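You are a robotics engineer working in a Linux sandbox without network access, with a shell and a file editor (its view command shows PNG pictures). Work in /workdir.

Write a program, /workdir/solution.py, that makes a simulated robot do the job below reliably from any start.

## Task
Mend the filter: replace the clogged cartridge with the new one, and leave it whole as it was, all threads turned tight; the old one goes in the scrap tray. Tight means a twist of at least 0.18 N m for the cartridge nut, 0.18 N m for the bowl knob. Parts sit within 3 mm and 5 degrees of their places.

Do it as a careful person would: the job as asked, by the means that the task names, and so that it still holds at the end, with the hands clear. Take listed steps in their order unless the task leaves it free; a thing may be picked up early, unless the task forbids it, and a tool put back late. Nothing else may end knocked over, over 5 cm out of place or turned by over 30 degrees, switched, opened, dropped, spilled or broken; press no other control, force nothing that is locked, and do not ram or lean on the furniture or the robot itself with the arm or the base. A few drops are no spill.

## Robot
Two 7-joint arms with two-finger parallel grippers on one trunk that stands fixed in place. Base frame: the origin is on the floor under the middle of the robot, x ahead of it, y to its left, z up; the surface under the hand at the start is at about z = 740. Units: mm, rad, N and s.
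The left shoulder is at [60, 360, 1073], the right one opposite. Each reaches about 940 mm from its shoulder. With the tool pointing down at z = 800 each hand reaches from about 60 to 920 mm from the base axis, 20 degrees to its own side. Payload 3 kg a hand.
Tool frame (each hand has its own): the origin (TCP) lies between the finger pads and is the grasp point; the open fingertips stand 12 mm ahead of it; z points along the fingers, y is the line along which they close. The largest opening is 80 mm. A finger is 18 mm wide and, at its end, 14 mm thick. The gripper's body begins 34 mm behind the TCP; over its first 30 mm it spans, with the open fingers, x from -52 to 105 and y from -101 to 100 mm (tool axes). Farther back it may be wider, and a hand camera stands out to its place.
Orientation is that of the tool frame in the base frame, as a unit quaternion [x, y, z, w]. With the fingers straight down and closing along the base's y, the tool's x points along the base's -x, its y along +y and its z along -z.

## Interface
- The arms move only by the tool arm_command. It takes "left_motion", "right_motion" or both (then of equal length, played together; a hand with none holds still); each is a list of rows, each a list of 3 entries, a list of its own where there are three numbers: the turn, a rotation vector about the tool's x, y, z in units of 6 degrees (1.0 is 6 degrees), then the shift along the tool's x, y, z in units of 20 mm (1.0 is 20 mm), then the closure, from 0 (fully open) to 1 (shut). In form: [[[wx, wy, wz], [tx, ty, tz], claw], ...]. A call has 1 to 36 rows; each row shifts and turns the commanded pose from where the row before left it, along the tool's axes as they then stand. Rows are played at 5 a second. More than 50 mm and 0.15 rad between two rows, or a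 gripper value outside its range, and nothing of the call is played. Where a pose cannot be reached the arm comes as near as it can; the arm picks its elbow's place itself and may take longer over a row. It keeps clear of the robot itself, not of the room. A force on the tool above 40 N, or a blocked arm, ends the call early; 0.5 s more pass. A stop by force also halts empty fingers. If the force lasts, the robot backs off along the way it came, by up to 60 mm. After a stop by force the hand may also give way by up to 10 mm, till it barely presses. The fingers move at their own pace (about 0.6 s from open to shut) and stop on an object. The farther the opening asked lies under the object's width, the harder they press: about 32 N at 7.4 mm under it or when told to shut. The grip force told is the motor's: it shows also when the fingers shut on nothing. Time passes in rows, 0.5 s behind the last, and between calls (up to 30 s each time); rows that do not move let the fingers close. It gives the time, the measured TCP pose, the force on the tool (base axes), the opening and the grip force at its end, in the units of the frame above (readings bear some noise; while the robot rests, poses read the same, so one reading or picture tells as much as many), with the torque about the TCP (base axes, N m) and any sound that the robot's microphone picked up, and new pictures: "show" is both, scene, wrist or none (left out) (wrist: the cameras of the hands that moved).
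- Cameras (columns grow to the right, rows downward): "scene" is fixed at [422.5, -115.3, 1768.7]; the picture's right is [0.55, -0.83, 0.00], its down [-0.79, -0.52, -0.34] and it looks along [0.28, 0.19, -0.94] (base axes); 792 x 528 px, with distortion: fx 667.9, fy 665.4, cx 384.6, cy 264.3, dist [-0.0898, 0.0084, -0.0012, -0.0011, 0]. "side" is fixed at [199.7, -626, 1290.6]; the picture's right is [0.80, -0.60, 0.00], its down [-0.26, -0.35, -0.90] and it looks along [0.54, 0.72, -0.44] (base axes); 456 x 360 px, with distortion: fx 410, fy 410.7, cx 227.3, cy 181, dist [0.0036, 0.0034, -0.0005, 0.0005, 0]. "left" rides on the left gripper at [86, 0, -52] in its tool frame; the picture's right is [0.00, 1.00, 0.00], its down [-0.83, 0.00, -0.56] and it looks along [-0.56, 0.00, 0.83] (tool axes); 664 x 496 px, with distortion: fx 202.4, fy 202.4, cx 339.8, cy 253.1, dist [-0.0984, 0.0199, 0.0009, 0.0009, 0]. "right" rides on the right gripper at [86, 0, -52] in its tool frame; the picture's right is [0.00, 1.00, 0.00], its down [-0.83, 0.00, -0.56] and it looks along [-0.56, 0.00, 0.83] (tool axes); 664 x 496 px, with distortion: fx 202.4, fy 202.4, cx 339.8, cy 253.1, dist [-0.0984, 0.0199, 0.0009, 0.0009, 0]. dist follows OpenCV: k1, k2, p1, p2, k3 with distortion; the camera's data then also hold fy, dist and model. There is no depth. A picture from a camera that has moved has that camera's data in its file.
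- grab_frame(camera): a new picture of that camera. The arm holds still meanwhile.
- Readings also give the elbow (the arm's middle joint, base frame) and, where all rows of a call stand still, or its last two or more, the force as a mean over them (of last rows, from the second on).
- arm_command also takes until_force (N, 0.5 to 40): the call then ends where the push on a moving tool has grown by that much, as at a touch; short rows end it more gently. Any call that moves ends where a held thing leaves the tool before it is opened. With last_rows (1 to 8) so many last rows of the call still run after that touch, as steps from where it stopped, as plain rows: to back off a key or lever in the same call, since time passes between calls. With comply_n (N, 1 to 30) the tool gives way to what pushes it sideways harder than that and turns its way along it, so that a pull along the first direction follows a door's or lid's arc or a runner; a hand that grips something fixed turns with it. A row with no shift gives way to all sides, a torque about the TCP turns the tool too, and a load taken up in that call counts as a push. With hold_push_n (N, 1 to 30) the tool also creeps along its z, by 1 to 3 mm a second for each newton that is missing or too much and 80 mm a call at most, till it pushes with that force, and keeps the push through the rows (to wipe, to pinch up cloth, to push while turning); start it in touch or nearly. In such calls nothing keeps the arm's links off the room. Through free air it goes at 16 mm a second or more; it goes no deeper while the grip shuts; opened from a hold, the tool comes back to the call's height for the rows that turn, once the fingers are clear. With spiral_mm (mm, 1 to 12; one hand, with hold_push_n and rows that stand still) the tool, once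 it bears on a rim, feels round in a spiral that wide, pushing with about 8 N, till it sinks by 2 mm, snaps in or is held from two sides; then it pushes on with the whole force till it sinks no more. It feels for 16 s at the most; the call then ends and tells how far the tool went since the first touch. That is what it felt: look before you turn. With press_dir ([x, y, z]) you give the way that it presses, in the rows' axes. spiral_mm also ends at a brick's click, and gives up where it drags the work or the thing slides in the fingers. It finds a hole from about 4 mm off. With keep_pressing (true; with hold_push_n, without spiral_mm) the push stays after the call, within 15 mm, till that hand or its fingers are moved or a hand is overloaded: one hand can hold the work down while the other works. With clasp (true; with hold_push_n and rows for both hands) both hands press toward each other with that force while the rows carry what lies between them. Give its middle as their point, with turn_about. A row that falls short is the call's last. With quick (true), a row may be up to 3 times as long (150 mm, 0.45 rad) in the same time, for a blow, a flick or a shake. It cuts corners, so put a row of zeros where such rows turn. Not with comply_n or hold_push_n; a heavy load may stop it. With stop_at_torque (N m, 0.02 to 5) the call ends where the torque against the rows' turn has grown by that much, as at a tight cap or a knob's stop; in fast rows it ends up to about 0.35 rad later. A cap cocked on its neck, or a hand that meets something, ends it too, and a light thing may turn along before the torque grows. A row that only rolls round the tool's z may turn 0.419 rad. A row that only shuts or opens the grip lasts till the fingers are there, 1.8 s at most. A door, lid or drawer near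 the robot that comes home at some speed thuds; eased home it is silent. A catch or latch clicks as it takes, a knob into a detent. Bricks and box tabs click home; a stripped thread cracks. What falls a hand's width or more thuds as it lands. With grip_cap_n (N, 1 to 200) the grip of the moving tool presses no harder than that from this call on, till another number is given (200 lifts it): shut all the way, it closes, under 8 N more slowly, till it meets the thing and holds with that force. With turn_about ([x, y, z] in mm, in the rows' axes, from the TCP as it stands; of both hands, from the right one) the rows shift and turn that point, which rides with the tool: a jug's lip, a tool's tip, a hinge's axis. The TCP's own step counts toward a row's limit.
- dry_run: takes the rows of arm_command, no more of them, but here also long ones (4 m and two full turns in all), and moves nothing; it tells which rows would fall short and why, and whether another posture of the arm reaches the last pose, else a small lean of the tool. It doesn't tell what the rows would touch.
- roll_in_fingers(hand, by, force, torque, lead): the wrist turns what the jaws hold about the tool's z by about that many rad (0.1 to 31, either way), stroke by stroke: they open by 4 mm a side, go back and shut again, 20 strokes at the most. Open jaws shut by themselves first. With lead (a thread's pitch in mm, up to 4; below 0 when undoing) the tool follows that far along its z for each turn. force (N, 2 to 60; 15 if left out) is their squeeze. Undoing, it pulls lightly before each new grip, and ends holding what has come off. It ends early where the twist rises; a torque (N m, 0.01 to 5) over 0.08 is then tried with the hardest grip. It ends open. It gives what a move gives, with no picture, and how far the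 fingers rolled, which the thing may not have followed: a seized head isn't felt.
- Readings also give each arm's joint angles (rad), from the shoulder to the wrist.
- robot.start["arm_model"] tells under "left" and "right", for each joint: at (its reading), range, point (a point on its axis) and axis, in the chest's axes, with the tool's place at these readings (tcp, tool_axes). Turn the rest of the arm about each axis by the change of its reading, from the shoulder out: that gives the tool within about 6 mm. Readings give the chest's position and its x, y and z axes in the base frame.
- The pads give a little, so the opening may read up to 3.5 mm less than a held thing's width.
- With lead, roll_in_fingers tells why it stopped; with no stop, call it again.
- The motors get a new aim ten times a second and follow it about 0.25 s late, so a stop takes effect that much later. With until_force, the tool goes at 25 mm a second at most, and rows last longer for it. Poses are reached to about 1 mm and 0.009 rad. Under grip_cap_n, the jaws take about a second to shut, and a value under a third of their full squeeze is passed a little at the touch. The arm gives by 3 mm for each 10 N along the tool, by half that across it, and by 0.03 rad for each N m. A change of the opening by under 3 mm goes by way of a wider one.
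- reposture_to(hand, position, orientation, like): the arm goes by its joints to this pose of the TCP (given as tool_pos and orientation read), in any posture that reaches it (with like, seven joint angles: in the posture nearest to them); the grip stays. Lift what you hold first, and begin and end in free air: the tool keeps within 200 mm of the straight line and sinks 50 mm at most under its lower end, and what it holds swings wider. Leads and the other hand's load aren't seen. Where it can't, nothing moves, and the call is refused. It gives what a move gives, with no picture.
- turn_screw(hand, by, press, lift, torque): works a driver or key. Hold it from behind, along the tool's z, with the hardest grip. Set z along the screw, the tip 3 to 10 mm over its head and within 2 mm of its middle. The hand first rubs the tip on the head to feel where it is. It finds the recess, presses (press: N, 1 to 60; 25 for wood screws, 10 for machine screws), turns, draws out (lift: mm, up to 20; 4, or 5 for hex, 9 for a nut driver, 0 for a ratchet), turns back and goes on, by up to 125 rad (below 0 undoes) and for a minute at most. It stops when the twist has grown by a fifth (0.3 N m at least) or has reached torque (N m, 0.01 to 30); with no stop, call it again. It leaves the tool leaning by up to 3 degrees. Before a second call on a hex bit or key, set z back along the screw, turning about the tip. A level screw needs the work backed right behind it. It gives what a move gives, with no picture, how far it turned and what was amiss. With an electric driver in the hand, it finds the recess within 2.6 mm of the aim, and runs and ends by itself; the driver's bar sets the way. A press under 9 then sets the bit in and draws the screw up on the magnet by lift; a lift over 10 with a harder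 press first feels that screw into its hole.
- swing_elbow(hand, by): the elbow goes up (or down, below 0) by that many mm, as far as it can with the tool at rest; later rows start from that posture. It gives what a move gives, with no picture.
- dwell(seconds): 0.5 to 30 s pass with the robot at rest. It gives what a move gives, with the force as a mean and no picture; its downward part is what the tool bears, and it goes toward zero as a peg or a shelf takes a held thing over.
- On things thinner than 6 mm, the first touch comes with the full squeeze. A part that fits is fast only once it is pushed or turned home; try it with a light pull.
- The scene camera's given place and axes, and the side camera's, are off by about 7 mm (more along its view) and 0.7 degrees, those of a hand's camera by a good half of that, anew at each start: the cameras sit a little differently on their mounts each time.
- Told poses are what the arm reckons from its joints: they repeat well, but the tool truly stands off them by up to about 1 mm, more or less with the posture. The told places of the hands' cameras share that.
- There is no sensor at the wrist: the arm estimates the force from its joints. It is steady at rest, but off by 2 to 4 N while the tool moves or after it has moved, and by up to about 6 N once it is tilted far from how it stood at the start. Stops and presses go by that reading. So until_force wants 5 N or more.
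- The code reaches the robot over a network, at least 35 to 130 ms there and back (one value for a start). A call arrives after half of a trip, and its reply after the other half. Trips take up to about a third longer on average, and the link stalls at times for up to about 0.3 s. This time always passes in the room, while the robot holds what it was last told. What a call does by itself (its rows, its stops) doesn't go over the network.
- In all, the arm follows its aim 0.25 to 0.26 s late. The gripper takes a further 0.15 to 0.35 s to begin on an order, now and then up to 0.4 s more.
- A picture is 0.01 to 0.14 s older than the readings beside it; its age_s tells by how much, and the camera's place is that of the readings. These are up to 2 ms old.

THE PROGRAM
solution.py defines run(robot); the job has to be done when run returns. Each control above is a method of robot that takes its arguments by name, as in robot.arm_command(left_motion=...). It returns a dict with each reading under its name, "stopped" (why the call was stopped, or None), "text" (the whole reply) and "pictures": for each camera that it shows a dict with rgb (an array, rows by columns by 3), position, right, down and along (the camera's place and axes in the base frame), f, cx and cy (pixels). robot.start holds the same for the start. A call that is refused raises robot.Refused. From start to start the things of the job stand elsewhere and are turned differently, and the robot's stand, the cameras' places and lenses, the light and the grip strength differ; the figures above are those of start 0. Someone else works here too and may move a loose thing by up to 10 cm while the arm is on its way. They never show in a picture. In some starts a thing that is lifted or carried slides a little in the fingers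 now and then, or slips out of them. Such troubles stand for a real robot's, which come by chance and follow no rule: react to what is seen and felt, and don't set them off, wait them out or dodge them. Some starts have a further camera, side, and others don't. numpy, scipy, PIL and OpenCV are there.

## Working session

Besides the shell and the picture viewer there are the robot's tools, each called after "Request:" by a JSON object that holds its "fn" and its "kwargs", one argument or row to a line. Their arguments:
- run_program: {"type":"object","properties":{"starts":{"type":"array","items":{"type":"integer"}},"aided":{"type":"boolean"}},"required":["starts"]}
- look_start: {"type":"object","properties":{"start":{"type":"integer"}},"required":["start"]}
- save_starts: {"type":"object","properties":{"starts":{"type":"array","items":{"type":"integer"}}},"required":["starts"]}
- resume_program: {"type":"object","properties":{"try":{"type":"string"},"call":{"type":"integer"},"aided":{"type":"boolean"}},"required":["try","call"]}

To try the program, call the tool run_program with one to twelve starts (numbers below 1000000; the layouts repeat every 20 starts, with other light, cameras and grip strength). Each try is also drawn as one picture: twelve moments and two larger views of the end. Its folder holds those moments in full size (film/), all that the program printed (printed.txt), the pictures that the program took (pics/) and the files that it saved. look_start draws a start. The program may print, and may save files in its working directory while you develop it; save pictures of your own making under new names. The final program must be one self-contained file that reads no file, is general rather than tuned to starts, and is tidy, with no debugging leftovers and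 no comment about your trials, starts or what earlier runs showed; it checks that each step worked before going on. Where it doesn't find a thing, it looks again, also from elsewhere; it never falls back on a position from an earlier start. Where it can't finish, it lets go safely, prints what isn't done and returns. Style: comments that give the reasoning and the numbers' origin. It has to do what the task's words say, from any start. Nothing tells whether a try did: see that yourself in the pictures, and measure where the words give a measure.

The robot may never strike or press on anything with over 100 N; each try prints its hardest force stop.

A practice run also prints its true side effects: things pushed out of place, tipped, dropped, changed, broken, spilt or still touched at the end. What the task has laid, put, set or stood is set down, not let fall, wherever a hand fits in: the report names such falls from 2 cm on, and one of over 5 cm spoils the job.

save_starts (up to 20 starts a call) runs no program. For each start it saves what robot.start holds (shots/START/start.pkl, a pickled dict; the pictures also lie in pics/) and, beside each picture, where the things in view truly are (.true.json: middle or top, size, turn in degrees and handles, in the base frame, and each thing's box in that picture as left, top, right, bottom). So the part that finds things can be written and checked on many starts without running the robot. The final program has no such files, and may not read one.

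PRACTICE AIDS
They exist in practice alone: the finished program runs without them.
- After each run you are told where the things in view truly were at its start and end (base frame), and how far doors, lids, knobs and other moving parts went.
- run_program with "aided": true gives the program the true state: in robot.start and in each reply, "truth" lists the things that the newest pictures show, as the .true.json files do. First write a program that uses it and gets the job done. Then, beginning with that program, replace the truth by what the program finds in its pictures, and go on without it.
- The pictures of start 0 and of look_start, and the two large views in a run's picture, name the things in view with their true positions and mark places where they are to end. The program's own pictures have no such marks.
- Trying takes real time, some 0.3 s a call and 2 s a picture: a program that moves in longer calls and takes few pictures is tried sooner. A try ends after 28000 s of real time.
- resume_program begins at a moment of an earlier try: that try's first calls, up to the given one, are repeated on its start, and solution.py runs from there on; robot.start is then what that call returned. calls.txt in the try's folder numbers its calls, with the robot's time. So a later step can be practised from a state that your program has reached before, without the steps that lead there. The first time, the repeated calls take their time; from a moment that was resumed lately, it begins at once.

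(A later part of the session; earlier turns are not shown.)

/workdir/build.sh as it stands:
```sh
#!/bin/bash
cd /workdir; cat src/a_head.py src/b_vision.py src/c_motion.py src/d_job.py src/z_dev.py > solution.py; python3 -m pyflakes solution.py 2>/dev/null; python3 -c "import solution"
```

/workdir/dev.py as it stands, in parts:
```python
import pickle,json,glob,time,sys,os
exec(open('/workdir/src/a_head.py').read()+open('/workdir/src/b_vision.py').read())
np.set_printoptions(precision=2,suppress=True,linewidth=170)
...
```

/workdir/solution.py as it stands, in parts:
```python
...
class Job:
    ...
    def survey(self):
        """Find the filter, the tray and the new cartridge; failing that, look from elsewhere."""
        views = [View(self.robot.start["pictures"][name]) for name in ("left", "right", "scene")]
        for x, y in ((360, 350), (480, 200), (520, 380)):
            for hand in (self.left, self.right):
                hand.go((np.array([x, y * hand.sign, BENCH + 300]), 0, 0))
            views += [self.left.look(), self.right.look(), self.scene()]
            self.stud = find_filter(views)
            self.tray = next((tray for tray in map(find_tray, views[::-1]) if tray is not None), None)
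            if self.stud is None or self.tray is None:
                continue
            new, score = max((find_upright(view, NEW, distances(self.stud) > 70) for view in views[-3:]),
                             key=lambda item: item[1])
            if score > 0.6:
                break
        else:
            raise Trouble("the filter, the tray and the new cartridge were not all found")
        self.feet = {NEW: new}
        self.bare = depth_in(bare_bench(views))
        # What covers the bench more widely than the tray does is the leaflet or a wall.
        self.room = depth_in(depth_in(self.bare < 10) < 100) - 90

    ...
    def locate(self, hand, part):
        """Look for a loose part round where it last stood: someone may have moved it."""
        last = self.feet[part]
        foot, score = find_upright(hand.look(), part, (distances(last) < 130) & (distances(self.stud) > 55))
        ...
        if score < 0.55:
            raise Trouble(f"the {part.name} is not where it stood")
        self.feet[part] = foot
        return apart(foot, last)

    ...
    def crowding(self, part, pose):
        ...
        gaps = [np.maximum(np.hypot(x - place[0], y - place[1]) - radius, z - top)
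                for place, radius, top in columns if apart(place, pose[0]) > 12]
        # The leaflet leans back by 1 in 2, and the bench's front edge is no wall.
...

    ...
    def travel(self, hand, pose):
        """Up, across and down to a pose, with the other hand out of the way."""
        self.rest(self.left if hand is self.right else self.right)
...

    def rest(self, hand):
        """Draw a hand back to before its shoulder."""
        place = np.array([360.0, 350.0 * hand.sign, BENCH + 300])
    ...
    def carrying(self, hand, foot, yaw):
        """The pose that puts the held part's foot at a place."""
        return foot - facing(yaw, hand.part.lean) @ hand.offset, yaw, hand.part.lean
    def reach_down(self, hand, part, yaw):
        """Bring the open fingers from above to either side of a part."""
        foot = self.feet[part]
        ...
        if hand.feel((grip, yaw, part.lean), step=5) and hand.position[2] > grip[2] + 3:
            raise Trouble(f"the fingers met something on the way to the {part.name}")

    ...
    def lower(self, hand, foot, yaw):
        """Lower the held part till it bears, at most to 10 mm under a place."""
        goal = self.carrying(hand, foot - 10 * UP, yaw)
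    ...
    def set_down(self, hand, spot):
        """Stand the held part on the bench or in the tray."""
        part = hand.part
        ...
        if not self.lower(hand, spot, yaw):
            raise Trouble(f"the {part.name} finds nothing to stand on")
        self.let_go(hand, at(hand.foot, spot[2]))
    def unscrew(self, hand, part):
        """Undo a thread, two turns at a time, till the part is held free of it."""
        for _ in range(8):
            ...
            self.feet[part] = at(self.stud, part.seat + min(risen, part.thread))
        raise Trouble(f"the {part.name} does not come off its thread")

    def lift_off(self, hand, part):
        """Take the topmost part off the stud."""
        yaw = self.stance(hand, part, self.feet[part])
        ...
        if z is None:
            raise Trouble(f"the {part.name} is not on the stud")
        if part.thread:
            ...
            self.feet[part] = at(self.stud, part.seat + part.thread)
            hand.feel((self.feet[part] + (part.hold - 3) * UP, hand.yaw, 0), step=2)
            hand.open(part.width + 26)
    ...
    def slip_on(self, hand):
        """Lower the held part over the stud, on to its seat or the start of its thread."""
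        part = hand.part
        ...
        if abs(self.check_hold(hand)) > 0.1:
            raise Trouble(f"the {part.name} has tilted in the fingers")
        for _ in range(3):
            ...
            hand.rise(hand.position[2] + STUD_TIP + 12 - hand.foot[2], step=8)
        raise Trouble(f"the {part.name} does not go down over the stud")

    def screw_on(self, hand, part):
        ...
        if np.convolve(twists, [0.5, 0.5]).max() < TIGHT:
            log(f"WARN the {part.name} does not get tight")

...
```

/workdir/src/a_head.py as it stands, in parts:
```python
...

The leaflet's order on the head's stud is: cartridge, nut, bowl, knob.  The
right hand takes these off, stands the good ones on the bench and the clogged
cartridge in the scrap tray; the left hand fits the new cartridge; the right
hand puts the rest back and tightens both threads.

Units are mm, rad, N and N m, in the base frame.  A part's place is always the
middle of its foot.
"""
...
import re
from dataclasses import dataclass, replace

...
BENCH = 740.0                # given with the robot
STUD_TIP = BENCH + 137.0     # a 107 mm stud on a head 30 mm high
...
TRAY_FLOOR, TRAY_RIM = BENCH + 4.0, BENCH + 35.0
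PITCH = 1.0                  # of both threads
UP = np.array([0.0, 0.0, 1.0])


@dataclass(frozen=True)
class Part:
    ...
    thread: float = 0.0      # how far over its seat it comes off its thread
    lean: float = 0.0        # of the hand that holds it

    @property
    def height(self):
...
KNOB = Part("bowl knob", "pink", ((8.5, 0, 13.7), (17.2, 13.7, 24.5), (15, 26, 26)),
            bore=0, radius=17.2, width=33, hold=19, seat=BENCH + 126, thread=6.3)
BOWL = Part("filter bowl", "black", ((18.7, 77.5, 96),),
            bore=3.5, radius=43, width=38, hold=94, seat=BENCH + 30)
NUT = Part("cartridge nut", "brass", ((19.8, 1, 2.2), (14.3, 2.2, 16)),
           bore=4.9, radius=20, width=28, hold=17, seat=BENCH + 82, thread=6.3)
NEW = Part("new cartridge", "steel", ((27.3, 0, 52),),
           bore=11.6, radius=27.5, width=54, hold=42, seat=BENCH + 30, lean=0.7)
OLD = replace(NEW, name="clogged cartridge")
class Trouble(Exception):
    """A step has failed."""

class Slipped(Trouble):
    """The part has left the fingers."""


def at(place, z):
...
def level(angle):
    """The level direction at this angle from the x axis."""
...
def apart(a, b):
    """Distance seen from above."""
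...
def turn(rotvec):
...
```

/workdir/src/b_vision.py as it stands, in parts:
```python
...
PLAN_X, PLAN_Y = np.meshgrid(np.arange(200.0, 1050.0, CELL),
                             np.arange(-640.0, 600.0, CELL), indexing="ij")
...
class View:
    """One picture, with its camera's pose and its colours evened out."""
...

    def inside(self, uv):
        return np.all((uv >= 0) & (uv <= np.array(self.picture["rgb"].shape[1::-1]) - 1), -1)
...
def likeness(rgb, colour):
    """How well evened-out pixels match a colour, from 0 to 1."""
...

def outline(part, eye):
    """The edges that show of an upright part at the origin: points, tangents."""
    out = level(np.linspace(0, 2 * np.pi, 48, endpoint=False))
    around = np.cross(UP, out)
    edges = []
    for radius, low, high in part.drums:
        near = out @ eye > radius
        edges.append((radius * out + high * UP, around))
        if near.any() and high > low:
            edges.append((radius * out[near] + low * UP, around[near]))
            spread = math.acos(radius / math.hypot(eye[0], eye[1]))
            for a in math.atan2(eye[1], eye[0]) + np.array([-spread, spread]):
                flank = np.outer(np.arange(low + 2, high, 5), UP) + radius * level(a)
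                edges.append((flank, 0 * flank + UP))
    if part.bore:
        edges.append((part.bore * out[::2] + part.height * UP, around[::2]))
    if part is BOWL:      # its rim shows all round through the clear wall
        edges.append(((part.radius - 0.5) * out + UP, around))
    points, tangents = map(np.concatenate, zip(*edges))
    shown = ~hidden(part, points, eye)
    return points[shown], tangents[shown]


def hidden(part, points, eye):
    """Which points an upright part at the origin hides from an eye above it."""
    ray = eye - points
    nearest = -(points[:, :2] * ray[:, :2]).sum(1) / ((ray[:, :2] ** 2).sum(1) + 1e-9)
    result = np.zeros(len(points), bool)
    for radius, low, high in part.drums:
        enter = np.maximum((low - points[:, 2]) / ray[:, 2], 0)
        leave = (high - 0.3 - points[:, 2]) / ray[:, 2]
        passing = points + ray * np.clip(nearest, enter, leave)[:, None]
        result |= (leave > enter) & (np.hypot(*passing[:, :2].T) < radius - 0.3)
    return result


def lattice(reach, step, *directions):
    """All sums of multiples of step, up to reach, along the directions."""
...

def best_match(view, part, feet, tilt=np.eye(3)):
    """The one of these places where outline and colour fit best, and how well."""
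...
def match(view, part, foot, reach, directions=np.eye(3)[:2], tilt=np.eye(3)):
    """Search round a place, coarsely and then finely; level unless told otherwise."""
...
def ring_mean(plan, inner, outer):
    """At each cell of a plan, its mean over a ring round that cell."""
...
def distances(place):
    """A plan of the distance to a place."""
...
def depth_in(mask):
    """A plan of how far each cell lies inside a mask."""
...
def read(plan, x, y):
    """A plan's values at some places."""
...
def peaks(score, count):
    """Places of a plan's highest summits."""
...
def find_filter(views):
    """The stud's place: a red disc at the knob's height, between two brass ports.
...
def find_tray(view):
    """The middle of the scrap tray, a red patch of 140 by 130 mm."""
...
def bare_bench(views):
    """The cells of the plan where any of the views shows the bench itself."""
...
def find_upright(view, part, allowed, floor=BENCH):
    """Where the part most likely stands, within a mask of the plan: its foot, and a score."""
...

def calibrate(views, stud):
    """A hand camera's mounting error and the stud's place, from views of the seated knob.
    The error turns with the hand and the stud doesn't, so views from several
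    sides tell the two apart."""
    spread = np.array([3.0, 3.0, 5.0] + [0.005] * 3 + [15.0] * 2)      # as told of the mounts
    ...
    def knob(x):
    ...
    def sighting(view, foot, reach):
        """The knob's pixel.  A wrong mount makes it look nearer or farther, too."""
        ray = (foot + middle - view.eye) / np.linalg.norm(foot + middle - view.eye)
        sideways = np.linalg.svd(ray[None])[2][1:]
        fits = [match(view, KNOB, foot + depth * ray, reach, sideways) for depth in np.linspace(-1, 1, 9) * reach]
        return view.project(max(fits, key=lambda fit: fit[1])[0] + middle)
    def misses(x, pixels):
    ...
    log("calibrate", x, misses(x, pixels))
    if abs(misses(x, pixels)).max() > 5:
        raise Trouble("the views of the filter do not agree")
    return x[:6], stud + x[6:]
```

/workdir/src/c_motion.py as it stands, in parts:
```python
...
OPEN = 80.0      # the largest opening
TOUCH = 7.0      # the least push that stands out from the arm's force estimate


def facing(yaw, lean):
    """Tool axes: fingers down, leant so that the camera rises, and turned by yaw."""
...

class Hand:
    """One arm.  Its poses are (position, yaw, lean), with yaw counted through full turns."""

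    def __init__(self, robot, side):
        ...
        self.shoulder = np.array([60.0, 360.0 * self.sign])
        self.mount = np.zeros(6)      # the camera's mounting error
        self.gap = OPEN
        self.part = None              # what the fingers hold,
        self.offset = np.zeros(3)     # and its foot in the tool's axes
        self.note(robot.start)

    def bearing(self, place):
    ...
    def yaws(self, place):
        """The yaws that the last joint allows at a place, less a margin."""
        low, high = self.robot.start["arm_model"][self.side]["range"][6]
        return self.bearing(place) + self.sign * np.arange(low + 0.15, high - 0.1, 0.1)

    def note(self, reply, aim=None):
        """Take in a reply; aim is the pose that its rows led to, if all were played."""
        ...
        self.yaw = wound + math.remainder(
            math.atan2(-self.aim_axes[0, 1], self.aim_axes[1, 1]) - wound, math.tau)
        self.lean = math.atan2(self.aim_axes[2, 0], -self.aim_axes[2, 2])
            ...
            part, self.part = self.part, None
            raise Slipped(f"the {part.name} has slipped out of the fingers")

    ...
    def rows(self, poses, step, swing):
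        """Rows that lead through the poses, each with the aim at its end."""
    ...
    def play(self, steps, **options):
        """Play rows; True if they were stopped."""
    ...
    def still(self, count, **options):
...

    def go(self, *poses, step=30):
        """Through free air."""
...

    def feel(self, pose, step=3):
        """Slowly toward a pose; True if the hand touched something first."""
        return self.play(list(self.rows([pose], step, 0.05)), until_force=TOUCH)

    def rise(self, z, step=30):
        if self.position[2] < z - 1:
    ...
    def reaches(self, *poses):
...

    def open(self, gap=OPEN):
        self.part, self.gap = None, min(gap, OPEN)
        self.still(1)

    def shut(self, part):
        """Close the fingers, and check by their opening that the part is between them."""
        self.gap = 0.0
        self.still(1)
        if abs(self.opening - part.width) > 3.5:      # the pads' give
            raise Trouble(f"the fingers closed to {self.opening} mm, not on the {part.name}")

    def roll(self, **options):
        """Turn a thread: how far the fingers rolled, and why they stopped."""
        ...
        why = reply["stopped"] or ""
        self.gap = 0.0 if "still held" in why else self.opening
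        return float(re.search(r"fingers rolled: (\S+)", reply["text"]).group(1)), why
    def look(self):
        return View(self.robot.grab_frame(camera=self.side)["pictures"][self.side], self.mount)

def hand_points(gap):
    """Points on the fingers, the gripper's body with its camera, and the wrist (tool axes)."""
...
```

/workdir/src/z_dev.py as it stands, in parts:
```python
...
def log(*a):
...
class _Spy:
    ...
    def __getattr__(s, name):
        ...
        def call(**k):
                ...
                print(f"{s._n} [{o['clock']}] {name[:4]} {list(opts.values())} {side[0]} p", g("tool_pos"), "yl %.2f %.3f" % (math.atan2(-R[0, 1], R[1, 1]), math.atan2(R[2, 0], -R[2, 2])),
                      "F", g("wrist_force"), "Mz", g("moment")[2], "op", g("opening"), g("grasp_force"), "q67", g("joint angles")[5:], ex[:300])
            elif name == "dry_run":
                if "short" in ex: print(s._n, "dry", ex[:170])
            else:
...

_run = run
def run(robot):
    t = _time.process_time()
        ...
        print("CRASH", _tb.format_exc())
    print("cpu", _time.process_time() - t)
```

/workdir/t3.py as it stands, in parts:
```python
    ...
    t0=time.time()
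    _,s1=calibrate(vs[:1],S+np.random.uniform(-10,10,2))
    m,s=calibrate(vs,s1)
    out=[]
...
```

```bash
cd /workdir && mkdir -p old && cp -r src old/src_013 && python3 - <<'E'
p='src/a_head.py'; s=open(p).read()
s=s.replace('''The leaflet's order on the head's stud is: cartridge, nut, bowl, knob.  The
right hand takes these off, stands the good ones on the bench and the clogged
cartridge in the scrap tray; the left hand fits the new cartridge; the right
hand puts the rest back and tightens both threads.
''','''The leaflet's order on the head's stud is: cartridge, nut, bowl, knob.  The
right hand takes these off, stands the good ones on the bench and the clogged
cartridge in the scrap tray, builds the filter up again with the new cartridge
and tightens both threads.  The left hand only brings near what the right one
cannot reach.  Each step is checked by sight or feel; if it has failed, the
part is looked for anew and the step is done again.
''')
s=s.replace('''    lean: float = 0.0        # of the hand that holds it
''','''    lean: float = 0.0        # of the hand that holds it
    lies: tuple = ()         # the tilts at which its shape lets it rest after a fall
''')
s=s.replace('''seat=BENCH + 126, thread=6.3)''','''seat=BENCH + 126, thread=6.3,
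            lies=(1.0, math.pi / 2, math.pi))''')
s=s.replace('''seat=BENCH + 82, thread=6.3)''','''seat=BENCH + 82, thread=6.3,
           lies=(1.95, math.pi))''')
s=s.replace('''seat=BENCH + 30, lean=0.7)''','''seat=BENCH + 30, lean=0.7,
           lies=(math.pi / 2,))''')
s=s.replace('''class Slipped(Trouble):
    """The part has left the fingers."""
''','''class OutOfReach(Trouble):
    """A hand has no way to grip at some place."""
''')
s=s.replace('''UP = np.array([0.0, 0.0, 1.0])
''','''UP = np.array([0.0, 0.0, 1.0])
UPRIGHT = np.eye(3)
''')
open(p,'w').write(s)

p='src/b_vision.py'; s=open(p).read()
i=s.index('def outline('); j=s.index('def lattice(')
s=s[:i]+'''def outline(part, eye):
    """The edges that show of an upright part at the origin: points, tangents."""
    out = level(np.linspace(0, math.tau, 48, endpoint=False))
    around = np.cross(UP, out)
    aside = math.hypot(eye[0], eye[1])
    edges = []
    for radius, low, high in part.drums:
        edges += [(radius * out + z * UP, around) for z in {low, high}]
        if aside > radius:
            for a in math.atan2(eye[1], eye[0]) + math.acos(radius / aside) * np.array([-1, 1]):
                flank = np.outer(np.arange(low + 2, high, 5), UP) + radius * level(a)
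                edges.append((flank, 0 * flank + UP))
    if part.bore:
        edges += [(part.bore * out[::2] + z * UP, around[::2]) for z in (part.drums[0][1], part.height)]
    if part is BOWL:      # its rim shows all round through the clear wall
        edges.append(((part.radius - 0.5) * out + UP, around))
    points, tangents = map(np.concatenate, zip(*edges))
    shown = ~hidden(part, points, eye)
    return points[shown], tangents[shown]


def hidden(part, points, eye):
    """Which points an upright part at the origin hides from an eye."""
    ray = eye - points + 1e-6
    nearest = -(points[:, :2] * ray[:, :2]).sum(1) / (ray[:, :2] ** 2).sum(1)
    result = np.zeros(len(points), bool)
    for radius, low, high in part.drums:
        # Each drum counts as 0.1 mm smaller, so that it spares its own near edges.
        middle = ((low + high) / 2 - points[:, 2]) / ray[:, 2]
        half = ((high - low) / 2 - 0.1) / abs(ray[:, 2])
        enter, leave = np.maximum(middle - half, 0), middle + half
        passing = points + ray * np.clip(nearest, enter, leave)[:, None]
        result |= (leave > enter) & (np.hypot(*passing[:, :2].T) < radius - 0.1)
    return result


'''+s[j:]
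s=s.replace('tilt=np.eye(3)','tilt=UPRIGHT').replace('2 * np.pi','math.tau').replace('np.pi','math.pi')
i=s.index('def calibrate(')
s=s[:i]+'''def find_fallen(view, part, allowed, floor=BENCH):
    """Where the part most likely lies, within a mask of the plan: its foot, a score, its tilt."""
    plan = view.plan(floor + part.top_radius)
    ground = likeness(plan, "bench" if floor == BENCH else "red")
    colour = 1 if part.colour == "steel" else likeness(plan, part.colour)      # pleats hide the caps
    blobs = ring_mean(colour * (1 - ground), 0, part.top_radius) \\
        * (ring_mean(ground, part.radius + 15, part.radius + 35) > 0.3)
    found = []
    for place in peaks(blobs * allowed, 2):
        for angle in part.lies:
            for heading in np.arange(0, math.tau if angle < math.pi else 0.1, math.pi / 12):
                tilt = turn(angle * np.cross(UP, level(heading)))
                height = max(radius * math.sin(angle) - z * math.cos(angle)
                             for radius, *ends in part.drums for z in ends)
                foot = at(place, floor + height) - 0.55 * part.height * math.sin(angle) * level(heading)
                found.append((*match(view, part, foot, 8, tilt=tilt), tilt))
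    return max(found, key=lambda item: item[1], default=(None, 0.0, UPRIGHT))


'''+s[i:]
open(p,'w').write(s)

p='src/c_motion.py'; s=open(p).read()
s=s.replace('''        self.offset = np.zeros(3)     # and its foot in the tool's axes
''','''        self.offset = np.zeros(3)     # its foot in the tool's axes,
        self.slant = 0.0              # and the lean at which it is upright
''')
s=s.replace('raise Slipped(','raise Trouble(')
s=s.replace('''    def open(self, gap=OPEN):
        self.part, self.gap = None, min(gap, OPEN)
        self.still(1)
''','''    def open(self, part):
        self.part, self.gap = None, gap_for(part)
        self.still(1)
''')
s=s.replace('''        self.gap = 0.0
        self.still(1)
        if abs(self.opening - part.width) > 3.5:      # the pads' give
''','''        # 12 mm under the width gives the full squeeze, and fingers that lose
        # the part cannot then clamp the stud.
        self.gap = part.width - 12
        self.still(1)
        if not part.width - 3.5 < self.opening < 2 * max(part.drums)[0] + 3.5:      # the pads' give
''')
s=s.replace('''class Hand:
''','''def gap_for(part):
    """The opening with which the fingers pass a part."""
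    return min(OPEN, part.width + 26)


class Hand:
''')
s=s.replace('''    def rise(self, z, step=30):''','''    def rise(self, z, step=SLOW):''').replace('def go(self, *poses, step=30)','def go(self, *poses, step=BRISK)')
s=s.replace('''stands out from the arm's force estimate
''','''stands out from the arm's force estimate
BRISK = 30.0     # mm a row, over all things
SLOW = 12.0      # among them: a stop by force then stays near 60 N
''')
s=s.replace('''        self.gap = 0.0 if "still held" in why else self.opening''','''        self.gap = self.opening - 12 if "still held" in why else self.opening''')
open(p,'w').write(s)
E
cat > src/d_job.py <<'E'

# --------------------------------------------------------------------- the job

OVER = KNOB.seat + KNOB.height + 10      # what is higher clears all that stands on the bench
PALM_CLEAR = STUD_TIP - 34 + 1           # lowest TCP of an upright hand over the stud
TIGHT = 0.18                             # from the task
FIRM = 0.33                              # aimed at, as the wrist's twist reads 0.07 N m off
SEEN = 0.5                               # parts in plain view score 0.6 or more, other things 0.4
TRIES = 8


class Job:
    def __init__(self, robot):
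        self.robot = robot
        self.left, self.right = Hand(robot, "left"), Hand(robot, "right")
        self.stud = self.tray = None
        self.feet = {}          # where each part last stood or lay
        self.fallen = {}        # the axis of each part that lies
        self.bare = None        # plan of the distance to the nearest thing or edge
        self.room = None        # plan of the distance to the leaflet and the walls

    # ---- looking

    def survey(self):
        """Find the filter, the tray and the new cartridge; failing that, look from elsewhere."""
        views = [View(self.robot.start["pictures"][name]) for name in ("left", "right", "scene")]
        for x, y in ((360, 320), (480, 200), (520, 340)):
            for hand in (self.left, self.right):
                hand.go((np.array([x, y * hand.sign, BENCH + 300]), 0, 0))
            scene = View(self.robot.grab_frame(camera="scene")["pictures"]["scene"])
            views += [self.left.look(), self.right.look(), scene]
            self.stud = find_filter(views)
            self.tray = next((tray for tray in map(find_tray, views[::-1]) if tray is not None), None)
            if self.stud is None or self.tray is None:
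                continue
            new, score = max((find_upright(view, NEW, distances(self.stud) > 70) for view in views[-3:]),
                             key=lambda item: item[1])
            if score > SEEN:
                break
        else:
            raise Trouble("the filter, the tray and the new cartridge were not all found")
        self.feet = {NEW: new}
        self.bare = depth_in(bare_bench(views))
        # What covers the bench more widely than the tray does is the leaflet or a wall.
        self.room = depth_in(depth_in(self.bare < 10) < 100) - 90

    def measure_filter(self):
        """Find the stud to a fraction of a millimetre, and the right camera's mounting with it."""
        hand, grip = self.right, KNOB.seat + KNOB.hold
        for side in hand.bearing(self.stud) - np.array([1.5, 1.0, 0.5]):
            self.travel(hand, (at(self.stud, grip + 100), 0, 0))
            views = [hand.look()]
            _, self.stud, _ = calibrate(views, self.stud)
            for yaw, z in ((side + math.pi, grip + 30), (side, grip + 30), (0, grip + 5)):
                hand.go((at(self.stud, grip + 30), yaw, 0), (at(self.stud, z), yaw, 0))
                views.append(hand.look())
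            hand.mount, self.stud, agreed = calibrate(views, self.stud)
            if agreed:
                log("stud", self.stud, hand.mount)
                return self.feet.update({part: at(self.stud, part.seat) for part in (OLD, NUT, BOWL, KNOB)})
        raise Trouble("the views of the filter do not agree")

    def on_stud(self, part):
        return apart(self.feet[part], self.stud) < 12

    def in_tray(self, part):
        return apart(self.feet[part], self.tray) < 55

    def seen_on_stud(self, view, part):
        """The part's best fit along the stud, from its seat to its thread's start: foot, score."""
        return match(view, part, at(self.stud, part.seat + part.thread / 2), part.thread / 2 + 4, UP[None])

    def height_on_stud(self, part):
        """Look whether the part is on the stud, and how far over its seat."""
        foot, score = self.seen_on_stud(self.right.look(), part)
        log("on stud", part.name, foot[2] - part.seat, score)
        if score < SEEN - 0.08:      # the dark head is a poor ground
            raise Trouble(f"the {part.name} is not on the stud")
        return foot[2] - part.seat

    def unclaimed(self, part):
        """The plan's cells that neither the filter nor another part takes up."""
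        cells = distances(self.stud) > 55
        for other, foot in self.feet.items():
            if other is not part:
                cells &= distances(foot) > other.radius + 10
        return cells

    def track(self, view):
        """Follow the loose things in a picture, as someone else may move them."""
        tray = find_tray(view)
        if tray is not None and apart(tray, self.tray) > 20:
            log("tray moved", tray, self.tray)
            self.tray = tray
        for part, last in self.feet.items():
            if not (self.on_stud(part) or self.in_tray(part) or part in (self.left.part, self.right.part)):
                foot, score = find_upright(view, part, self.unclaimed(part) & (distances(last) < 130))
                if score > SEEN + 0.1 and apart(foot, last) > 15:
                    log("moved", part.name, foot, last, score)
                    self.feet[part] = foot

    def look_at(self, place, part=None):
        """A picture from over a place, or from as near as an arm comes; close up for a part there."""
        if part:
            tcp = at(place, BENCH + part.height + 40)
            for hand in (self.right, self.left):
                with suppress(OutOfReach):
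                    self.hover(hand, part, tcp, self.stance(hand, part, tcp, hand.leans))
                    return hand.look()
        near = apart(place, self.right.shoulder) < max(780, apart(place, self.left.shoulder))
        hand = self.right if near else self.left
        reach = np.clip(apart(place, hand.shoulder), 330, 740)
        self.travel(hand, (at(hand.shoulder, OVER + 40) + reach * level(hand.bearing(place)), 0, 0))
        return hand.look()

    def spot(self, view, part, allowed):
        """Note where and how a picture shows a part; False if it doesn't."""
        found = [(*self.seen_on_stud(view, part), UPRIGHT)]
        tray = distances(self.tray) < 70
        for floor, cells in ((BENCH, allowed & ~tray), (TRAY_FLOOR, allowed & tray)):
            found += [(*find_upright(view, part, cells, floor), UPRIGHT), find_fallen(view, part, cells, floor)]
        log("spot", part.name, *[(f, round(float(s), 2), t[:, 2]) for f, s, t in found])
        # The many tilts give a chance fit more scope, so they start with a handicap.
        foot, score, tilt = max(found, key=lambda item: item[1] + 0.05 * (item[2] is UPRIGHT))
        if score < SEEN - 0.08:
            return False
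        self.feet[part] = foot
        self.fallen.pop(part, None)
        if tilt is not UPRIGHT:
            self.fallen[part] = tilt[:, 2]
        return True

    def search(self, part):
        """Find a part anew: from over its last place, then from all round the filter."""
        others = [self.stud + shift for shift in ((-150, -150), (-150, 150), (40, 150), (40, -150))]
        for place in [self.feet[part]] + others + [self.tray]:
            view = self.look_at(place)
            self.track(view)
            if self.spot(view, part, self.unclaimed(part)):
                last = self.feet[part]
                view = self.look_at(last, None if self.on_stud(part) else part)
                if self.spot(view, part, self.unclaimed(part) & (distances(last) < 100)):
                    return
        raise Trouble(f"the {part.name} is nowhere to be seen")

    def confirm(self, hand, part, reach):
        """Look whether a loose part still stands where it did, and take its exact place."""
        view = hand.look()
        foot, score = match(view, part, self.feet[part], reach)
        log("confirm", part.name, foot, foot - self.feet[part], score)
        if score < SEEN:
            raise Trouble(f"the {part.name} is not where it stood")
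        self.feet[part] = foot
        return view

    def check_hold(self, hand):
        """Look whether the held part has slid, and allow for it; gives its tilt and the picture."""
        part, view = hand.part, hand.look()
        ways = np.array([level(hand.yaw), UP])      # the pads leave it no other
        fits = []
        for pitch in (-0.3, -0.2, -0.12, -0.06, -0.03, 0, 0.03, 0.06, 0.12, 0.2, 0.3):
            tilt = turn(pitch * hand.axes[:, 1])
            foot, score = match(view, part, hand.position + tilt @ hand.axes @ hand.offset, 12, ways, tilt)
            fits.append((score - 0.3 * abs(pitch), pitch, foot))
        score, pitch, foot = max(fits, key=lambda fit: fit[0])
        # One camera tells depth to 3 mm only, so a part in the same line of sight has not slid.
        sight = view.sight(hand.foot + part.height * UP)
        same = best_match(view, part, hand.foot + lattice(0.6, 0.3, 5 * sight[0], *sight[1:]))[1]
        log("hold", part.name, "same", same, "fit", score, pitch, foot - hand.foot, foot)
        if same > 0.88 * score:
            return 0.0, view
        hand.offset = (foot - hand.position) @ hand.axes
        return pitch, view

    # ---- finding room

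    def clearance(self, part, pose):
        """How near a hand that is open for a part comes to other things."""
        x, y, z = (pose[0] + hand_points(gap_for(part)) @ facing(*pose[1:]).T).T
        columns = [(self.stud, 12, STUD_TIP), (self.stud, 55, NEW.seat)]
        columns += [(foot, other.radius, foot[2] + other.height) for other, foot in self.feet.items()
                    if other is not part]
        gaps = [np.maximum(np.hypot(x - place[0], y - place[1]) - radius, z - top)
                for place, radius, top in columns + [(self.tray, 75, TRAY_RIM)]
                if apart(place, pose[0]) > radius]
        # The leaflet leans back by 1 in 2, and the bench's front edge is no wall.
        gaps.append(read(self.room, np.maximum(x - 0.45 * (z - BENCH), self.stud[0] - 150), y))
        return np.min(gaps)

    def choose(self, hand, part, tcp, grips):
        """Of some grips (awkwardness, yaw, lean), the best with room and within reach: yaw, lean."""
        self.rest(self.left if hand is self.right else self.right)
        ranked = []
        for awkwardness, yaw, lean in grips:
            gap = self.clearance(part, (tcp, yaw, lean))
            if gap > 0:
                ranked.append((awkwardness + abs(yaw - hand.yaw) / 20 + max(15 - gap, 0) / 6, yaw, lean))
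        high = at(tcp, OVER + part.hold)
        start = at(hand.aim, max(hand.aim[2], high[2])), hand.yaw, hand.lean
        for cost, yaw, lean in sorted(ranked):
            # The third pose overdoes the grip's, so that the joints keep some play.
            if hand.reaches(start, (high, yaw, lean), (tcp - 10 * UP, yaw - 0.08, 1.1 * lean),
                            (tcp, yaw + 0.08, lean)):
                log("stance", hand.side, part.name, yaw, lean, cost, self.clearance(part, (tcp, yaw, lean)))
                return yaw, lean
        raise OutOfReach(f"the {hand.side} hand has no room or reach for the {part.name}")

    def stance(self, hand, part, tcp, leans):
        """The best yaw, with one of some leans, for a grip whose heading is free."""
        # Far out, leaning fingers point away from the shoulder.  Near by the
        # wrist cannot bend so far, and they point across instead.
        across = np.clip((760 - apart(tcp, hand.shoulder)) / 130, 0, 1.3)
        outward = hand.bearing(tcp) + math.pi - hand.sign * across
        return self.choose(hand, part, tcp, [
            (abs(math.remainder(yaw - (outward if lean else 0), math.tau)) + 2 * lean, yaw, lean)
            for lean in leans for yaw in hand.yaws(tcp)])

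    def free_spot(self, hand):
        """A place on the bench for the held part: near the filter, with room for a hand round it."""
        part = hand.part
        room = [self.bare - part.radius - 45, distances(self.stud) - 195,
                distances(self.tray) - 125 - part.radius, self.stud[0] - PLAN_X,
                (760 if part.lean else 680) - distances(self.right.shoulder),
                740 - distances(hand.shoulder), distances(self.right.shoulder) - 330]
        for other, foot in self.feet.items():
            if other is not part and not self.on_stud(other):
                # The bowl stands higher than the palm of a hand that takes the nut or a cartridge.
                pair = {part, other}
                need = 215 if pair in ({BOWL, NUT}, {BOWL, NEW}) else 140 if NEW in pair else 100
                room.append(distances(foot) - need)
        cost = distances(self.stud + [0, 60 * hand.sign]) + 20 * np.maximum(-np.min(room, 0), 0)
        return np.array([PLAN_X.flat[cost.argmin()], PLAN_Y.flat[cost.argmin()], BENCH])

    # ---- handling

    def travel(self, hand, pose):
        """Up, across and down to a pose, with the other hand out of the way."""
        self.rest(self.left if hand is self.right else self.right)
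        if apart(hand.position, pose[0]) > 15 or abs(hand.yaw - pose[1]) + abs(hand.lean - pose[2]) > 0.1:
            clear = OVER + max(hand.position[2] - hand.foot[2] if hand.part else 0, 16)
            hand.rise(clear)
            hand.go((at(pose[0], max(clear, pose[0][2])), *pose[1:]))
        hand.go(pose, step=SLOW)

    def rest(self, hand):
        """Draw a hand back to before its shoulder."""
        place = np.array([360.0, 320.0 * hand.sign, BENCH + 300])
        if apart(hand.position, place) > 20:
            hand.rise(OVER + 30)
            hand.go((place, np.clip(hand.yaw, -1.2, 1.2), 0), (place, 0, 0))

    def hover(self, hand, part, tcp, stance):
        """Bring the hand, open for a part, to a place."""
        hand.gap = gap_for(part)
        self.travel(hand, (tcp, *stance))

    def over(self, part, height=22):
        """A place over a standing part; at 22 mm the fingertips pass it by 10."""
        return self.feet[part] + (part.height + height) * UP

    def carrying(self, hand, foot, stance):
        """The pose that puts the held part's foot at a place."""
        return (foot - facing(*stance) @ hand.offset, *stance)

    def reach_down(self, hand, part, stance, tcp=None):
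        """Bring the open fingers from above to either side of a part."""
        if tcp is None:
            tcp = self.feet[part] + part.hold * UP
        if self.on_stud(part) and not part.lean:
            tcp[2] = max(tcp[2], PALM_CLEAR)
        hand.feel((tcp, *stance), step=5, spare=3)
        if hand.position[2] > tcp[2] + 3:
            raise Trouble(f"the fingers met something on the way to the {part.name}")

    def grip(self, hand, part, stance):
        """Shut the fingers on a standing part, see where it is in them, and lift it over all."""
        self.reach_down(hand, part, stance)
        hand.shut(part)
        seen, score = match(hand.look(), part, at(hand.position, self.feet[part][2]), 5)
        log("grip", part.name, seen, seen - self.feet[part], score)
        hand.part, hand.offset, hand.slant = part, (seen - hand.position) @ hand.axes, stance[1]
        hand.rise(hand.position[2] + 10, step=2.5)
        hand.rise(hand.position[2] + OVER - hand.foot[2])
        self.track(self.check_hold(hand)[1])

    def pick_up(self, hand, part, leans):
        """Take a loose part that stands upright."""
        stance = self.stance(hand, part, self.feet[part] + part.hold * UP, leans)
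        self.hover(hand, part, at(self.feet[part], OVER + 20), stance)
        self.track(self.confirm(hand, part, 14))
        if self.clearance(part, (self.feet[part] + part.hold * UP, *stance)) < -5:
            raise Trouble(f"something has come in the way to the {part.name}")
        self.hover(hand, part, self.over(part), stance)
        self.confirm(hand, part, 8)
        self.grip(hand, part, stance)

    def lower(self, hand, foot, stance):
        """Lower the held part till it bears, at most to 10 mm under a place."""
        return hand.feel(self.carrying(hand, foot - 10 * UP, stance), spare=12.5)

    def let_go(self, hand, foot):
        part = hand.part
        hand.open(part)
        self.feet[part] = foot
        hand.rise(self.over(part)[2])

    def set_down(self, hand, spot):
        """Stand the held part on the bench or in the tray."""
        part = hand.part
        stance = self.stance(hand, part, spot + part.hold * UP, [hand.slant])
        self.travel(hand, self.carrying(hand, spot + 40 * UP, stance))
        self.check_hold(hand)
        if not self.lower(hand, spot, stance):
            raise Trouble(f"the {part.name} finds nothing to stand on")
        self.let_go(hand, at(hand.foot, spot[2]))
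        self.confirm(hand, part, 8)

    def stand_up(self, part):
        """Turn a fallen part upright, or as far that way as the hand can lean over the bench."""
        hand, axis = self.right, self.fallen[part]
        tilt, heading = math.acos(np.clip(axis[2], -1, 1)), math.atan2(axis[1], axis[0])
        tcp = self.feet[part] + part.hold * axis
        tcp[2] = max(tcp[2], BENCH + headroom(0.7))
        # The pads close across its axis.  More lean raises a top that points
        # to the camera's side, less lean one that points away from it.
        after = {}
        for yaw in hand.yaws(tcp):
            along = math.cos(yaw - heading) if tilt < 3 else -1
            for lean in (-0.4, -0.2, 0, 0.35, 0.7) if abs(along) > 0.99 else ():
                after[yaw, lean] = np.clip(lean - math.copysign(tilt, along), -0.4, 1.0), 1 - abs(along)
        stance = self.choose(hand, part, tcp, [(50 * askew - 4 * abs(end - lean) + abs(end) / 2, yaw, lean)
                                               for (yaw, lean), (end, askew) in after.items()])
        self.hover(hand, part, tcp + (part.radius + 25) * UP, stance)
        self.reach_down(hand, part, stance, tcp)
        hand.shut(part)
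        hand.part, hand.slant = part, after[stance][0]
        hand.offset = -part.hold * UP @ facing(0, hand.slant)
        del self.fallen[part]
        hand.rise(OVER + part.hold)
        spot = self.free_spot(hand)
        tcp = at(spot, BENCH + headroom(hand.slant))
        stance = self.stance(hand, part, tcp + 10 * UP, [hand.slant])
        self.travel(hand, (at(spot, BENCH + part.height + 30), *stance))
        hand.feel((tcp, *stance))
        self.let_go(hand, spot)
        self.search(part)

    def bring_near(self, part):
        """Move a part, with either hand and in any grip, to where the right hand has room for it."""
        for hand in (self.right, self.left):
            with suppress(OutOfReach):
                self.pick_up(hand, part, hand.leans)
                break
        else:
            raise Trouble(f"neither hand has room or reach for the {part.name}")
        self.set_down(hand, self.free_spot(hand))

    def unscrew(self, hand, part):
        """Undo a thread, two turns at a time, till the part is held free of it."""
        for _ in range(8):
            self.reach_down(hand, part, (hand.yaw, 0))
            rolled, why = hand.roll(by=-2 * math.tau, force=30, torque=0.7, lead=-PITCH)
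            if "still held" in why:
                return
            risen = self.feet[part][2] - part.seat - rolled / math.tau * PITCH
            self.feet[part] = at(self.stud, part.seat + min(risen, part.thread))
        raise Trouble(f"the {part.name} does not come off its thread")

    def lift_off(self, hand, part):
        """Take the topmost part off the stud."""
        stance = self.stance(hand, part, self.feet[part] + part.hold * UP, [part.lean])
        self.hover(hand, part, self.over(part), stance)
        self.feet[part] = at(self.stud, part.seat + np.clip(self.height_on_stud(part), 0, part.thread))
        if part.thread:
            self.unscrew(hand, part)
            # Rest it on the thread's start, where its height is known, and grip it anew.
            self.feet[part] = at(self.stud, part.seat + part.thread)
            hand.feel((self.feet[part] + (part.hold - 3) * UP, hand.yaw, 0), step=2)
            hand.open(part)
            hand.go((at(self.stud, hand.position[2] + 4), *stance))
        self.grip(hand, part, stance)

    def take(self, part):
        """Get a part into the right hand, from wherever it is, in the grip for the stud."""
        for _ in range(TRIES):
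            if self.on_stud(part):
                return self.lift_off(self.right, part)
            if part in self.fallen:
                self.stand_up(part)
                continue
            with suppress(OutOfReach):
                return self.pick_up(self.right, part, [part.lean])
            self.bring_near(part)
        raise Trouble(f"the {part.name} cannot be gripped")

    def slip_on(self, hand):
        """Lower the held part over the stud, on to its seat or the start of its thread."""
        part = hand.part
        home = at(self.stud, part.seat + part.thread)
        stance = self.stance(hand, part, home + part.hold * UP, [hand.slant])
        for _ in range(3):
            self.travel(hand, self.carrying(hand, at(home, STUD_TIP + 15), stance))
            if abs(self.check_hold(hand)[0]) > 0.1:
                raise Trouble(f"the {part.name} has tilted in the fingers")
            hand.go(self.carrying(hand, at(home, STUD_TIP + 10), stance))
            self.lower(hand, home, stance)
            if hand.foot[2] > home[2] + 2:
                hand.still(2, hold_push_n=8, spiral_mm=4, press_dir=(-UP @ hand.axes).tolist())
                self.lower(hand, at(hand.foot, home[2]), stance)
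            self.check_hold(hand)
            if hand.foot[2] < home[2] + 2.5:
                return self.let_go(hand, home)
            hand.rise(hand.position[2] + STUD_TIP + 15 - hand.foot[2], step=8)
        raise Trouble(f"the {part.name} does not go down over the stud")

    def run_down(self, hand, part):
        """Screw a part down its thread; True if it is then seen on its seat."""
        turns, why = 0.0, ""
        while not why and turns < part.thread / PITCH + 3:
            self.reach_down(hand, part, (hand.yaw, 0))
            rolled, why = hand.roll(by=2.5 * math.tau, force=25, torque=0.3, lead=PITCH)
            turns += rolled / math.tau
            self.feet[part] = at(self.stud, part.seat + max(part.thread - turns * PITCH, 0))
        log("turns", part.name, turns, why)
        self.hover(hand, part, self.over(part), (hand.bearing(self.stud), 0))
        return self.height_on_stud(part) < 2

    def tighten(self, hand, part):
        """Turn a seated part on till it is firm; gives the twist that it bore."""
        self.feet[part] = at(self.stud, part.seat)
        stance = hand.bearing(self.stud), 0
        self.hover(hand, part, self.over(part), stance)
        self.reach_down(hand, part, stance)

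        def step():
            """The twist reads true only at rest, so the hand turns by steps."""
            hand.go((hand.aim, hand.yaw - 0.04, 0))
            return hand.twist

        slack = np.mean([step() for _ in range(6)])
        hand.shut(part)
        twists = [0.0, 0.0]
        # The flats slip by every 0.5 rad, so a longer turn would bring no more.
        while len(twists) < 18 and np.mean(twists[-2:]) < FIRM:
            twists.append(step() - slack)
        log("twists", part.name, slack, np.round(twists, 2))
        hand.open(part)
        hand.rise(self.over(part)[2])
        return np.convolve(twists, [0.5, 0.5]).max()

    # ---- the steps

    def take_off(self, part):
        self.take(part)
        self.set_down(self.right, self.free_spot(self.right))

    def scrap(self, part):
        if self.in_tray(part):
            return
        hand = self.right
        self.take(part)
        # From 100 mm short of the tray, the camera sees all of it past the cartridge.
        yaw, lean = self.stance(hand, part, at(self.tray, TRAY_FLOOR + part.hold), [hand.slant])
        self.travel(hand, (at(self.tray, OVER + part.hold) + 100 * level(yaw), yaw, lean))
        tray = find_tray(hand.look())
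        log("tray", tray, self.tray)
        if tray is not None:
            self.tray = tray
        self.set_down(hand, at(self.tray, TRAY_FLOOR))
        self.track(self.look_at(self.tray))
        if not self.in_tray(part):
            raise Trouble(f"the {part.name} stands beside the tray")

    def put_on(self, part):
        hand = self.right
        if self.on_stud(part):
            stance = self.stance(hand, part, self.feet[part] + part.hold * UP, [part.lean])
            self.hover(hand, part, self.over(part), stance)
        else:
            self.take(part)
            self.slip_on(hand)
        if self.height_on_stud(part) > part.thread + 2.5 or part.thread and not self.run_down(hand, part):
            self.lift_off(hand, part)
            raise Trouble(f"the {part.name} did not go down to its seat")
        if part.thread and not any(self.tighten(hand, part) > TIGHT + 0.07 for _ in range(3)):
            raise Trouble(f"the {part.name} does not get tight")

    def empty_hands(self, part):
        for hand in (self.left, self.right):
            if hand.part:
                self.set_down(hand, self.free_spot(hand))
            elif hand.gap < gap_for(part):
                hand.open(part)

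    def persist(self, step, part):
        """Do a step; after a failure, see where the part now is and go on from there."""
        for attempt in range(TRIES):
            try:
                if attempt:
                    self.empty_hands(part)
                    self.search(part)
                return step(part)
            except (Trouble, self.robot.Refused) as trouble:
                print("Trouble:", trouble)
        raise Trouble(f"{TRIES} tries with the {part.name} have failed")

    def withdraw(self):
        """Lower whatever is still held till it bears, let go, and draw the hands back."""
        for hand in (self.left, self.right):
            with suppress(Trouble, self.robot.Refused):
                if hand.part:
                    self.set_down(hand, self.free_spot(hand))
            with suppress(Trouble, self.robot.Refused):
                if hand.part:
                    self.lower(hand, at(hand.foot, BENCH), (hand.yaw, hand.lean))
            with suppress(Trouble, self.robot.Refused):
                hand.open(NEW)
                self.rest(hand)


def run(robot):
    job = Job(robot)
    steps = [(job.take_off, KNOB), (job.take_off, BOWL), (job.take_off, NUT), (job.scrap, OLD),
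             (job.put_on, NEW), (job.put_on, NUT), (job.put_on, BOWL), (job.put_on, KNOB)]
    try:
        job.survey()
        job.measure_filter()
        while steps:
            job.persist(*steps[0])
            del steps[0]
        print("Done: the new cartridge is in, the filter is closed and tight, the old one is in the tray.")
    except (Trouble, robot.Refused) as trouble:
        print(f"Giving up: {trouble}.  Not done:",
              ", ".join(f"{step.__name__.replace('_', ' ')} the {part.name}" for step, part in steps))
    job.withdraw()
E
python3 - <<'E'
p='/workdir/src/a_head.py'; s=open(p).read()
s=s.replace('from dataclasses','from contextlib import suppress\nfrom dataclasses'); open(p,'w').write(s)
p='/workdir/src/b_vision.py'; s=open(p).read()
s=s.replace('''    def inside(self, uv):''','''    def sight(self, point):
        """The direction in which a point is seen, and two directions across it."""
        return np.linalg.svd((point - self.eye)[None])[2]

    def inside(self, uv):''')
s=s.replace('''        ray = (foot + middle - view.eye) / np.linalg.norm(foot + middle - view.eye)
        sideways = np.linalg.svd(ray[None])[2][1:]
''','''        ray, *sideways = view.sight(foot + middle)
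''')
s=s.replace('''    if abs(misses(x, pixels)).max() > 5:
        raise Trouble("the views of the filter do not agree")
    return x[:6], stud + x[6:]
''','''    return x[:6], stud + x[6:], abs(misses(x, pixels)).max() < 5
''').replace('''    sides tell the two apart."""''','''    sides tell the two apart.  Gives both, and whether the views agree on them."""''')
open(p,'w').write(s)
p='/workdir/src/c_motion.py'; s=open(p).read()
s=s.replace('''    def feel(self, pose, step=3):
        """Slowly toward a pose; True if the hand touched something first."""
        return self.play(list(self.rows([pose], step, 0.05)), until_force=TOUCH)
''','''    def feel(self, pose, step=3, spare=0):
        """Slowly down toward a pose; True if the hand touched something first.

        The force estimate can feign a touch, whereas a true one comes again at
        once.  So the hand tries again, unless it is within spare of the pose."""
        before = math.inf
        while self.play(list(self.rows([pose], step, 0.05)), until_force=TOUCH):
            if self.position[2] > before - 1.5 or self.position[2] < pose[0][2] + spare:
                return True
            before = self.position[2]
        return False
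''')
s=s.replace('''        """The yaws that the last joint allows at a place, less a margin."""
        low, high = self.robot.start["arm_model"][self.side]["range"][6]
        return self.bearing(place) + self.sign * np.arange(low + 0.15, high - 0.1, 0.1)
''','''        """The yaws that the last joint allows at a place, less a margin."""
        low, high = self.robot.start["arm_model"][self.side]["range"][6]
        yaws = self.bearing(place) + self.sign * np.arange(low + 0.15, high - 0.1, 0.1)
        return yaws[abs(yaws) < self.most_yaw]
''')
s=s.replace('''        self.mount = np.zeros(6)      # the camera's mounting error
''','''        # A wall stands beside the left arm.  Its elbow keeps off that as long
        # as the hand stays upright and turns little.
        self.leans, self.most_yaw = ([0], 1.0) if side == "left" else ([0, 0.7], math.inf)
        self.mount = np.zeros(6)      # the camera's mounting error
''')
open(p,'w').write(s)
p='/workdir/src/d_job.py'; s=open(p).read()
s=s.replace("hand.feel((self.feet[part] + (part.hold - 3) * UP, hand.yaw, 0), step=2)","hand.feel((self.feet[part] + (part.hold - 3) * UP, hand.yaw, 0), step=2, spare=6)")
s=s.replace("        hand.feel((tcp, *stance))\n","        hand.feel((tcp, *stance), spare=part.height - 16)\n")
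open(p,'w').write(s)
p='/workdir/src/z_dev.py'; s=open(p).read()
s=s.replace('''"q67", g("joint angles")[5:], ex[:300])''','''"q67", g("joint angles")[5:], *(["el", g("elbow")] if side == "left" else []), ex[:300])''')
s=s.replace('''                if "short" in ex: print(s._n, "dry", ex[:170])''','''                s._dry = getattr(s, "_dryn", 0) if False else 0''').replace('''                s._dry = getattr(s, "_dryn", 0) if False else 0''','''                pass''')
s=s.replace('''    print("cpu", _time.process_time() - t)''','''    print(" " * 3000, "cpu", round(_time.process_time() - t), "|", " | ".join(_said)[-700:])''')
s=s.replace('''_run = run
''','''import builtins as _b
_said = []
def print(*a):
    if a and isinstance(a[0], str) and a[0].startswith(("Trouble", "Done", "Giving", "CRASH")): _said.append(" ".join(map(str, a))[-300:] if not a[0].startswith("Done") else "DONE")
    _b.print(*a)
_run = run
''')
open(p,'w').write(s)
E
./build.sh; grep -n "feel\|def lower" -A0 solution.py
```

```text
7:cannot reach.  Each step is checked by sight or feel; if it has failed, the
--
511:    def feel(self, pose, step=3, spare=0):
--
835:        hand.feel((tcp, *stance), step=5, spare=3)
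--
861:    def lower(self, hand, foot, stance):
--
863:        return hand.feel(self.carrying(hand, foot - 10 * UP, stance), spare=12.5)
--
908:        hand.feel((tcp, *stance), spare=part.height - 16)
--
942:            hand.feel((self.feet[part] + (part.hold - 3) * UP, hand.yaw, 0), step=2, spare=6)
```

```bash
cd /workdir && python3 - <<'E'
p='/workdir/src/c_motion.py'; s=open(p).read()
s=s.rstrip('\n')+'''


def headroom(lean):
    """How low over a surface the TCP can come at a lean."""
    return 2 - (hand_points(0) @ facing(0, lean)[2]).min()

'''
open(p,'w').write(s)
p='/workdir/src/d_job.py'; s=open(p).read()
i=s.index('    def confirm('); j=s.index('    def check_hold(')
s=s[:i]+'''    def confirm(self, view, part, reach):
        """Check that a loose part still stands about where it did; gives how far off it is."""
        last = self.feet[part]
        foot, score = match(view, part, last, reach)
        log("confirm", part.name, foot, foot - last, score)
        if score < SEEN:
            raise Trouble(f"the {part.name} is not where it stood")
        self.feet[part] = foot
        return apart(foot, last)

'''+s[j:]
s=s.replace('''        self.track(self.confirm(hand, part, 14))
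''','''        view = hand.look()
        self.confirm(view, part, 14)
        self.track(view)
''')
s=s.replace('''        self.hover(hand, part, self.over(part), stance)
        self.confirm(hand, part, 8)
        self.grip(hand, part, stance)
''','''        for _ in range(4):
            self.hover(hand, part, self.over(part), stance)
            if self.confirm(hand.look(), part, 10) < 1.5:
                return self.grip(hand, part, stance)
        raise Trouble(f"the {part.name} does not keep still")
''')
s=s.replace("self.confirm(hand, part, 8)","self.confirm(hand.look(), part, 8)")
s=s.replace('''(self.stud, 55, NEW.seat)]''','''(self.stud, 55, NEW.seat), (self.stud, 82, NEW.seat - 3),
                   (self.tray, 75, TRAY_RIM)]''').replace('''for place, radius, top in columns + [(self.tray, 75, TRAY_RIM)]
                if apart''','''for place, radius, top in columns if apart''')
open(p,'w').write(s)
E
./build.sh; sed -i 's/_,s1=calibrate/_,s1,_=calibrate/; s/m,s=calibrate/m,s,_=calibrate/' t3.py; python3 t3.py | grep start | cut -c1-220 | head -7
```

```text
012_start0 [-0.87 -2.01] [-0.11  0.03] [0.87 0.92 0.85] [-0.03  0.16  0.11] 2.9 [-1.  -0.4  1.8] 0.81 [ 0.  -0.2  0.2] 0.80 [ 0.2 -0.2 -0.2] 0.77 [ 0.2  0.2 -0.2] 0.70
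012_start1 [2.63 1.87] [-0.33  0.36] [-1.53 -2.22 -2.24] [ 0.07 -0.05 -0.01] 3.0 [-0.4 -0.2  0.8] 0.84 [-0.2  0.2  0. ] 0.81 [ 0.4 -0.2 -0.6] 0.74 [ 0.2 -0.2 -0.2] 0.71
013_start10 [-2.59 -0.4 ] [0.15 0.  ] [-0.3   2.14  3.46] [-0.07  0.11  0.08] 2.5 [-1.8 -0.4  2.8] 0.84 [ 1.  -1.4  1.6] 0.82 [-0.8  1.   1.2] 0.77 [-1.8  0.2  1.2] 0.69
013_start12 [ 1.33 -2.15] [ 0.3  -0.25] [ 1.35 -0.73 -2.52] [0.04 0.11 0.05] 2.8 [-1.  -0.2  2. ] 0.84 [ 0.2 -0.4  0.4] 0.81 [-0.2  0.2  0.2] 0.78 [-0.6  0.   0.4] 0.72
013_start13 [ 1.95 -3.07] [ 0.7  -0.57] [ 1.88 -0.64 -3.4 ] [0.01 0.09 0.02] 2.5 [-0.6 -0.2  1. ] 0.82 [0.  0.2 0. ] 0.80 [ 0.4 -0.6 -0.6] 0.78 [ 0.8  0.  -0.6] 0.69
013_start18 [-0.82  1.55] [-0.16  0.89] [-1.21  0.33  3.56] [-0.03  0.06  0.07] 3.3 [-2.  -0.4  3.2] 0.83 [ 0.8 -0.8  1.2] 0.82 [-0.6  0.8  0.8] 0.79 [-1.8  0.   1.2] 0.62
013_start2 [-2.28  0.99] [-0.19  0.47] [-1.74  0.22  8.98] [-0.03  0.12  0.14] 4.0 [-1.8 -0.2  4. ] 0.83 [ 1.  -1.6  1.6] 0.79 [-1.   1.4  1.6] 0.75 [-2.2  0.2  1.4] 0.68
```

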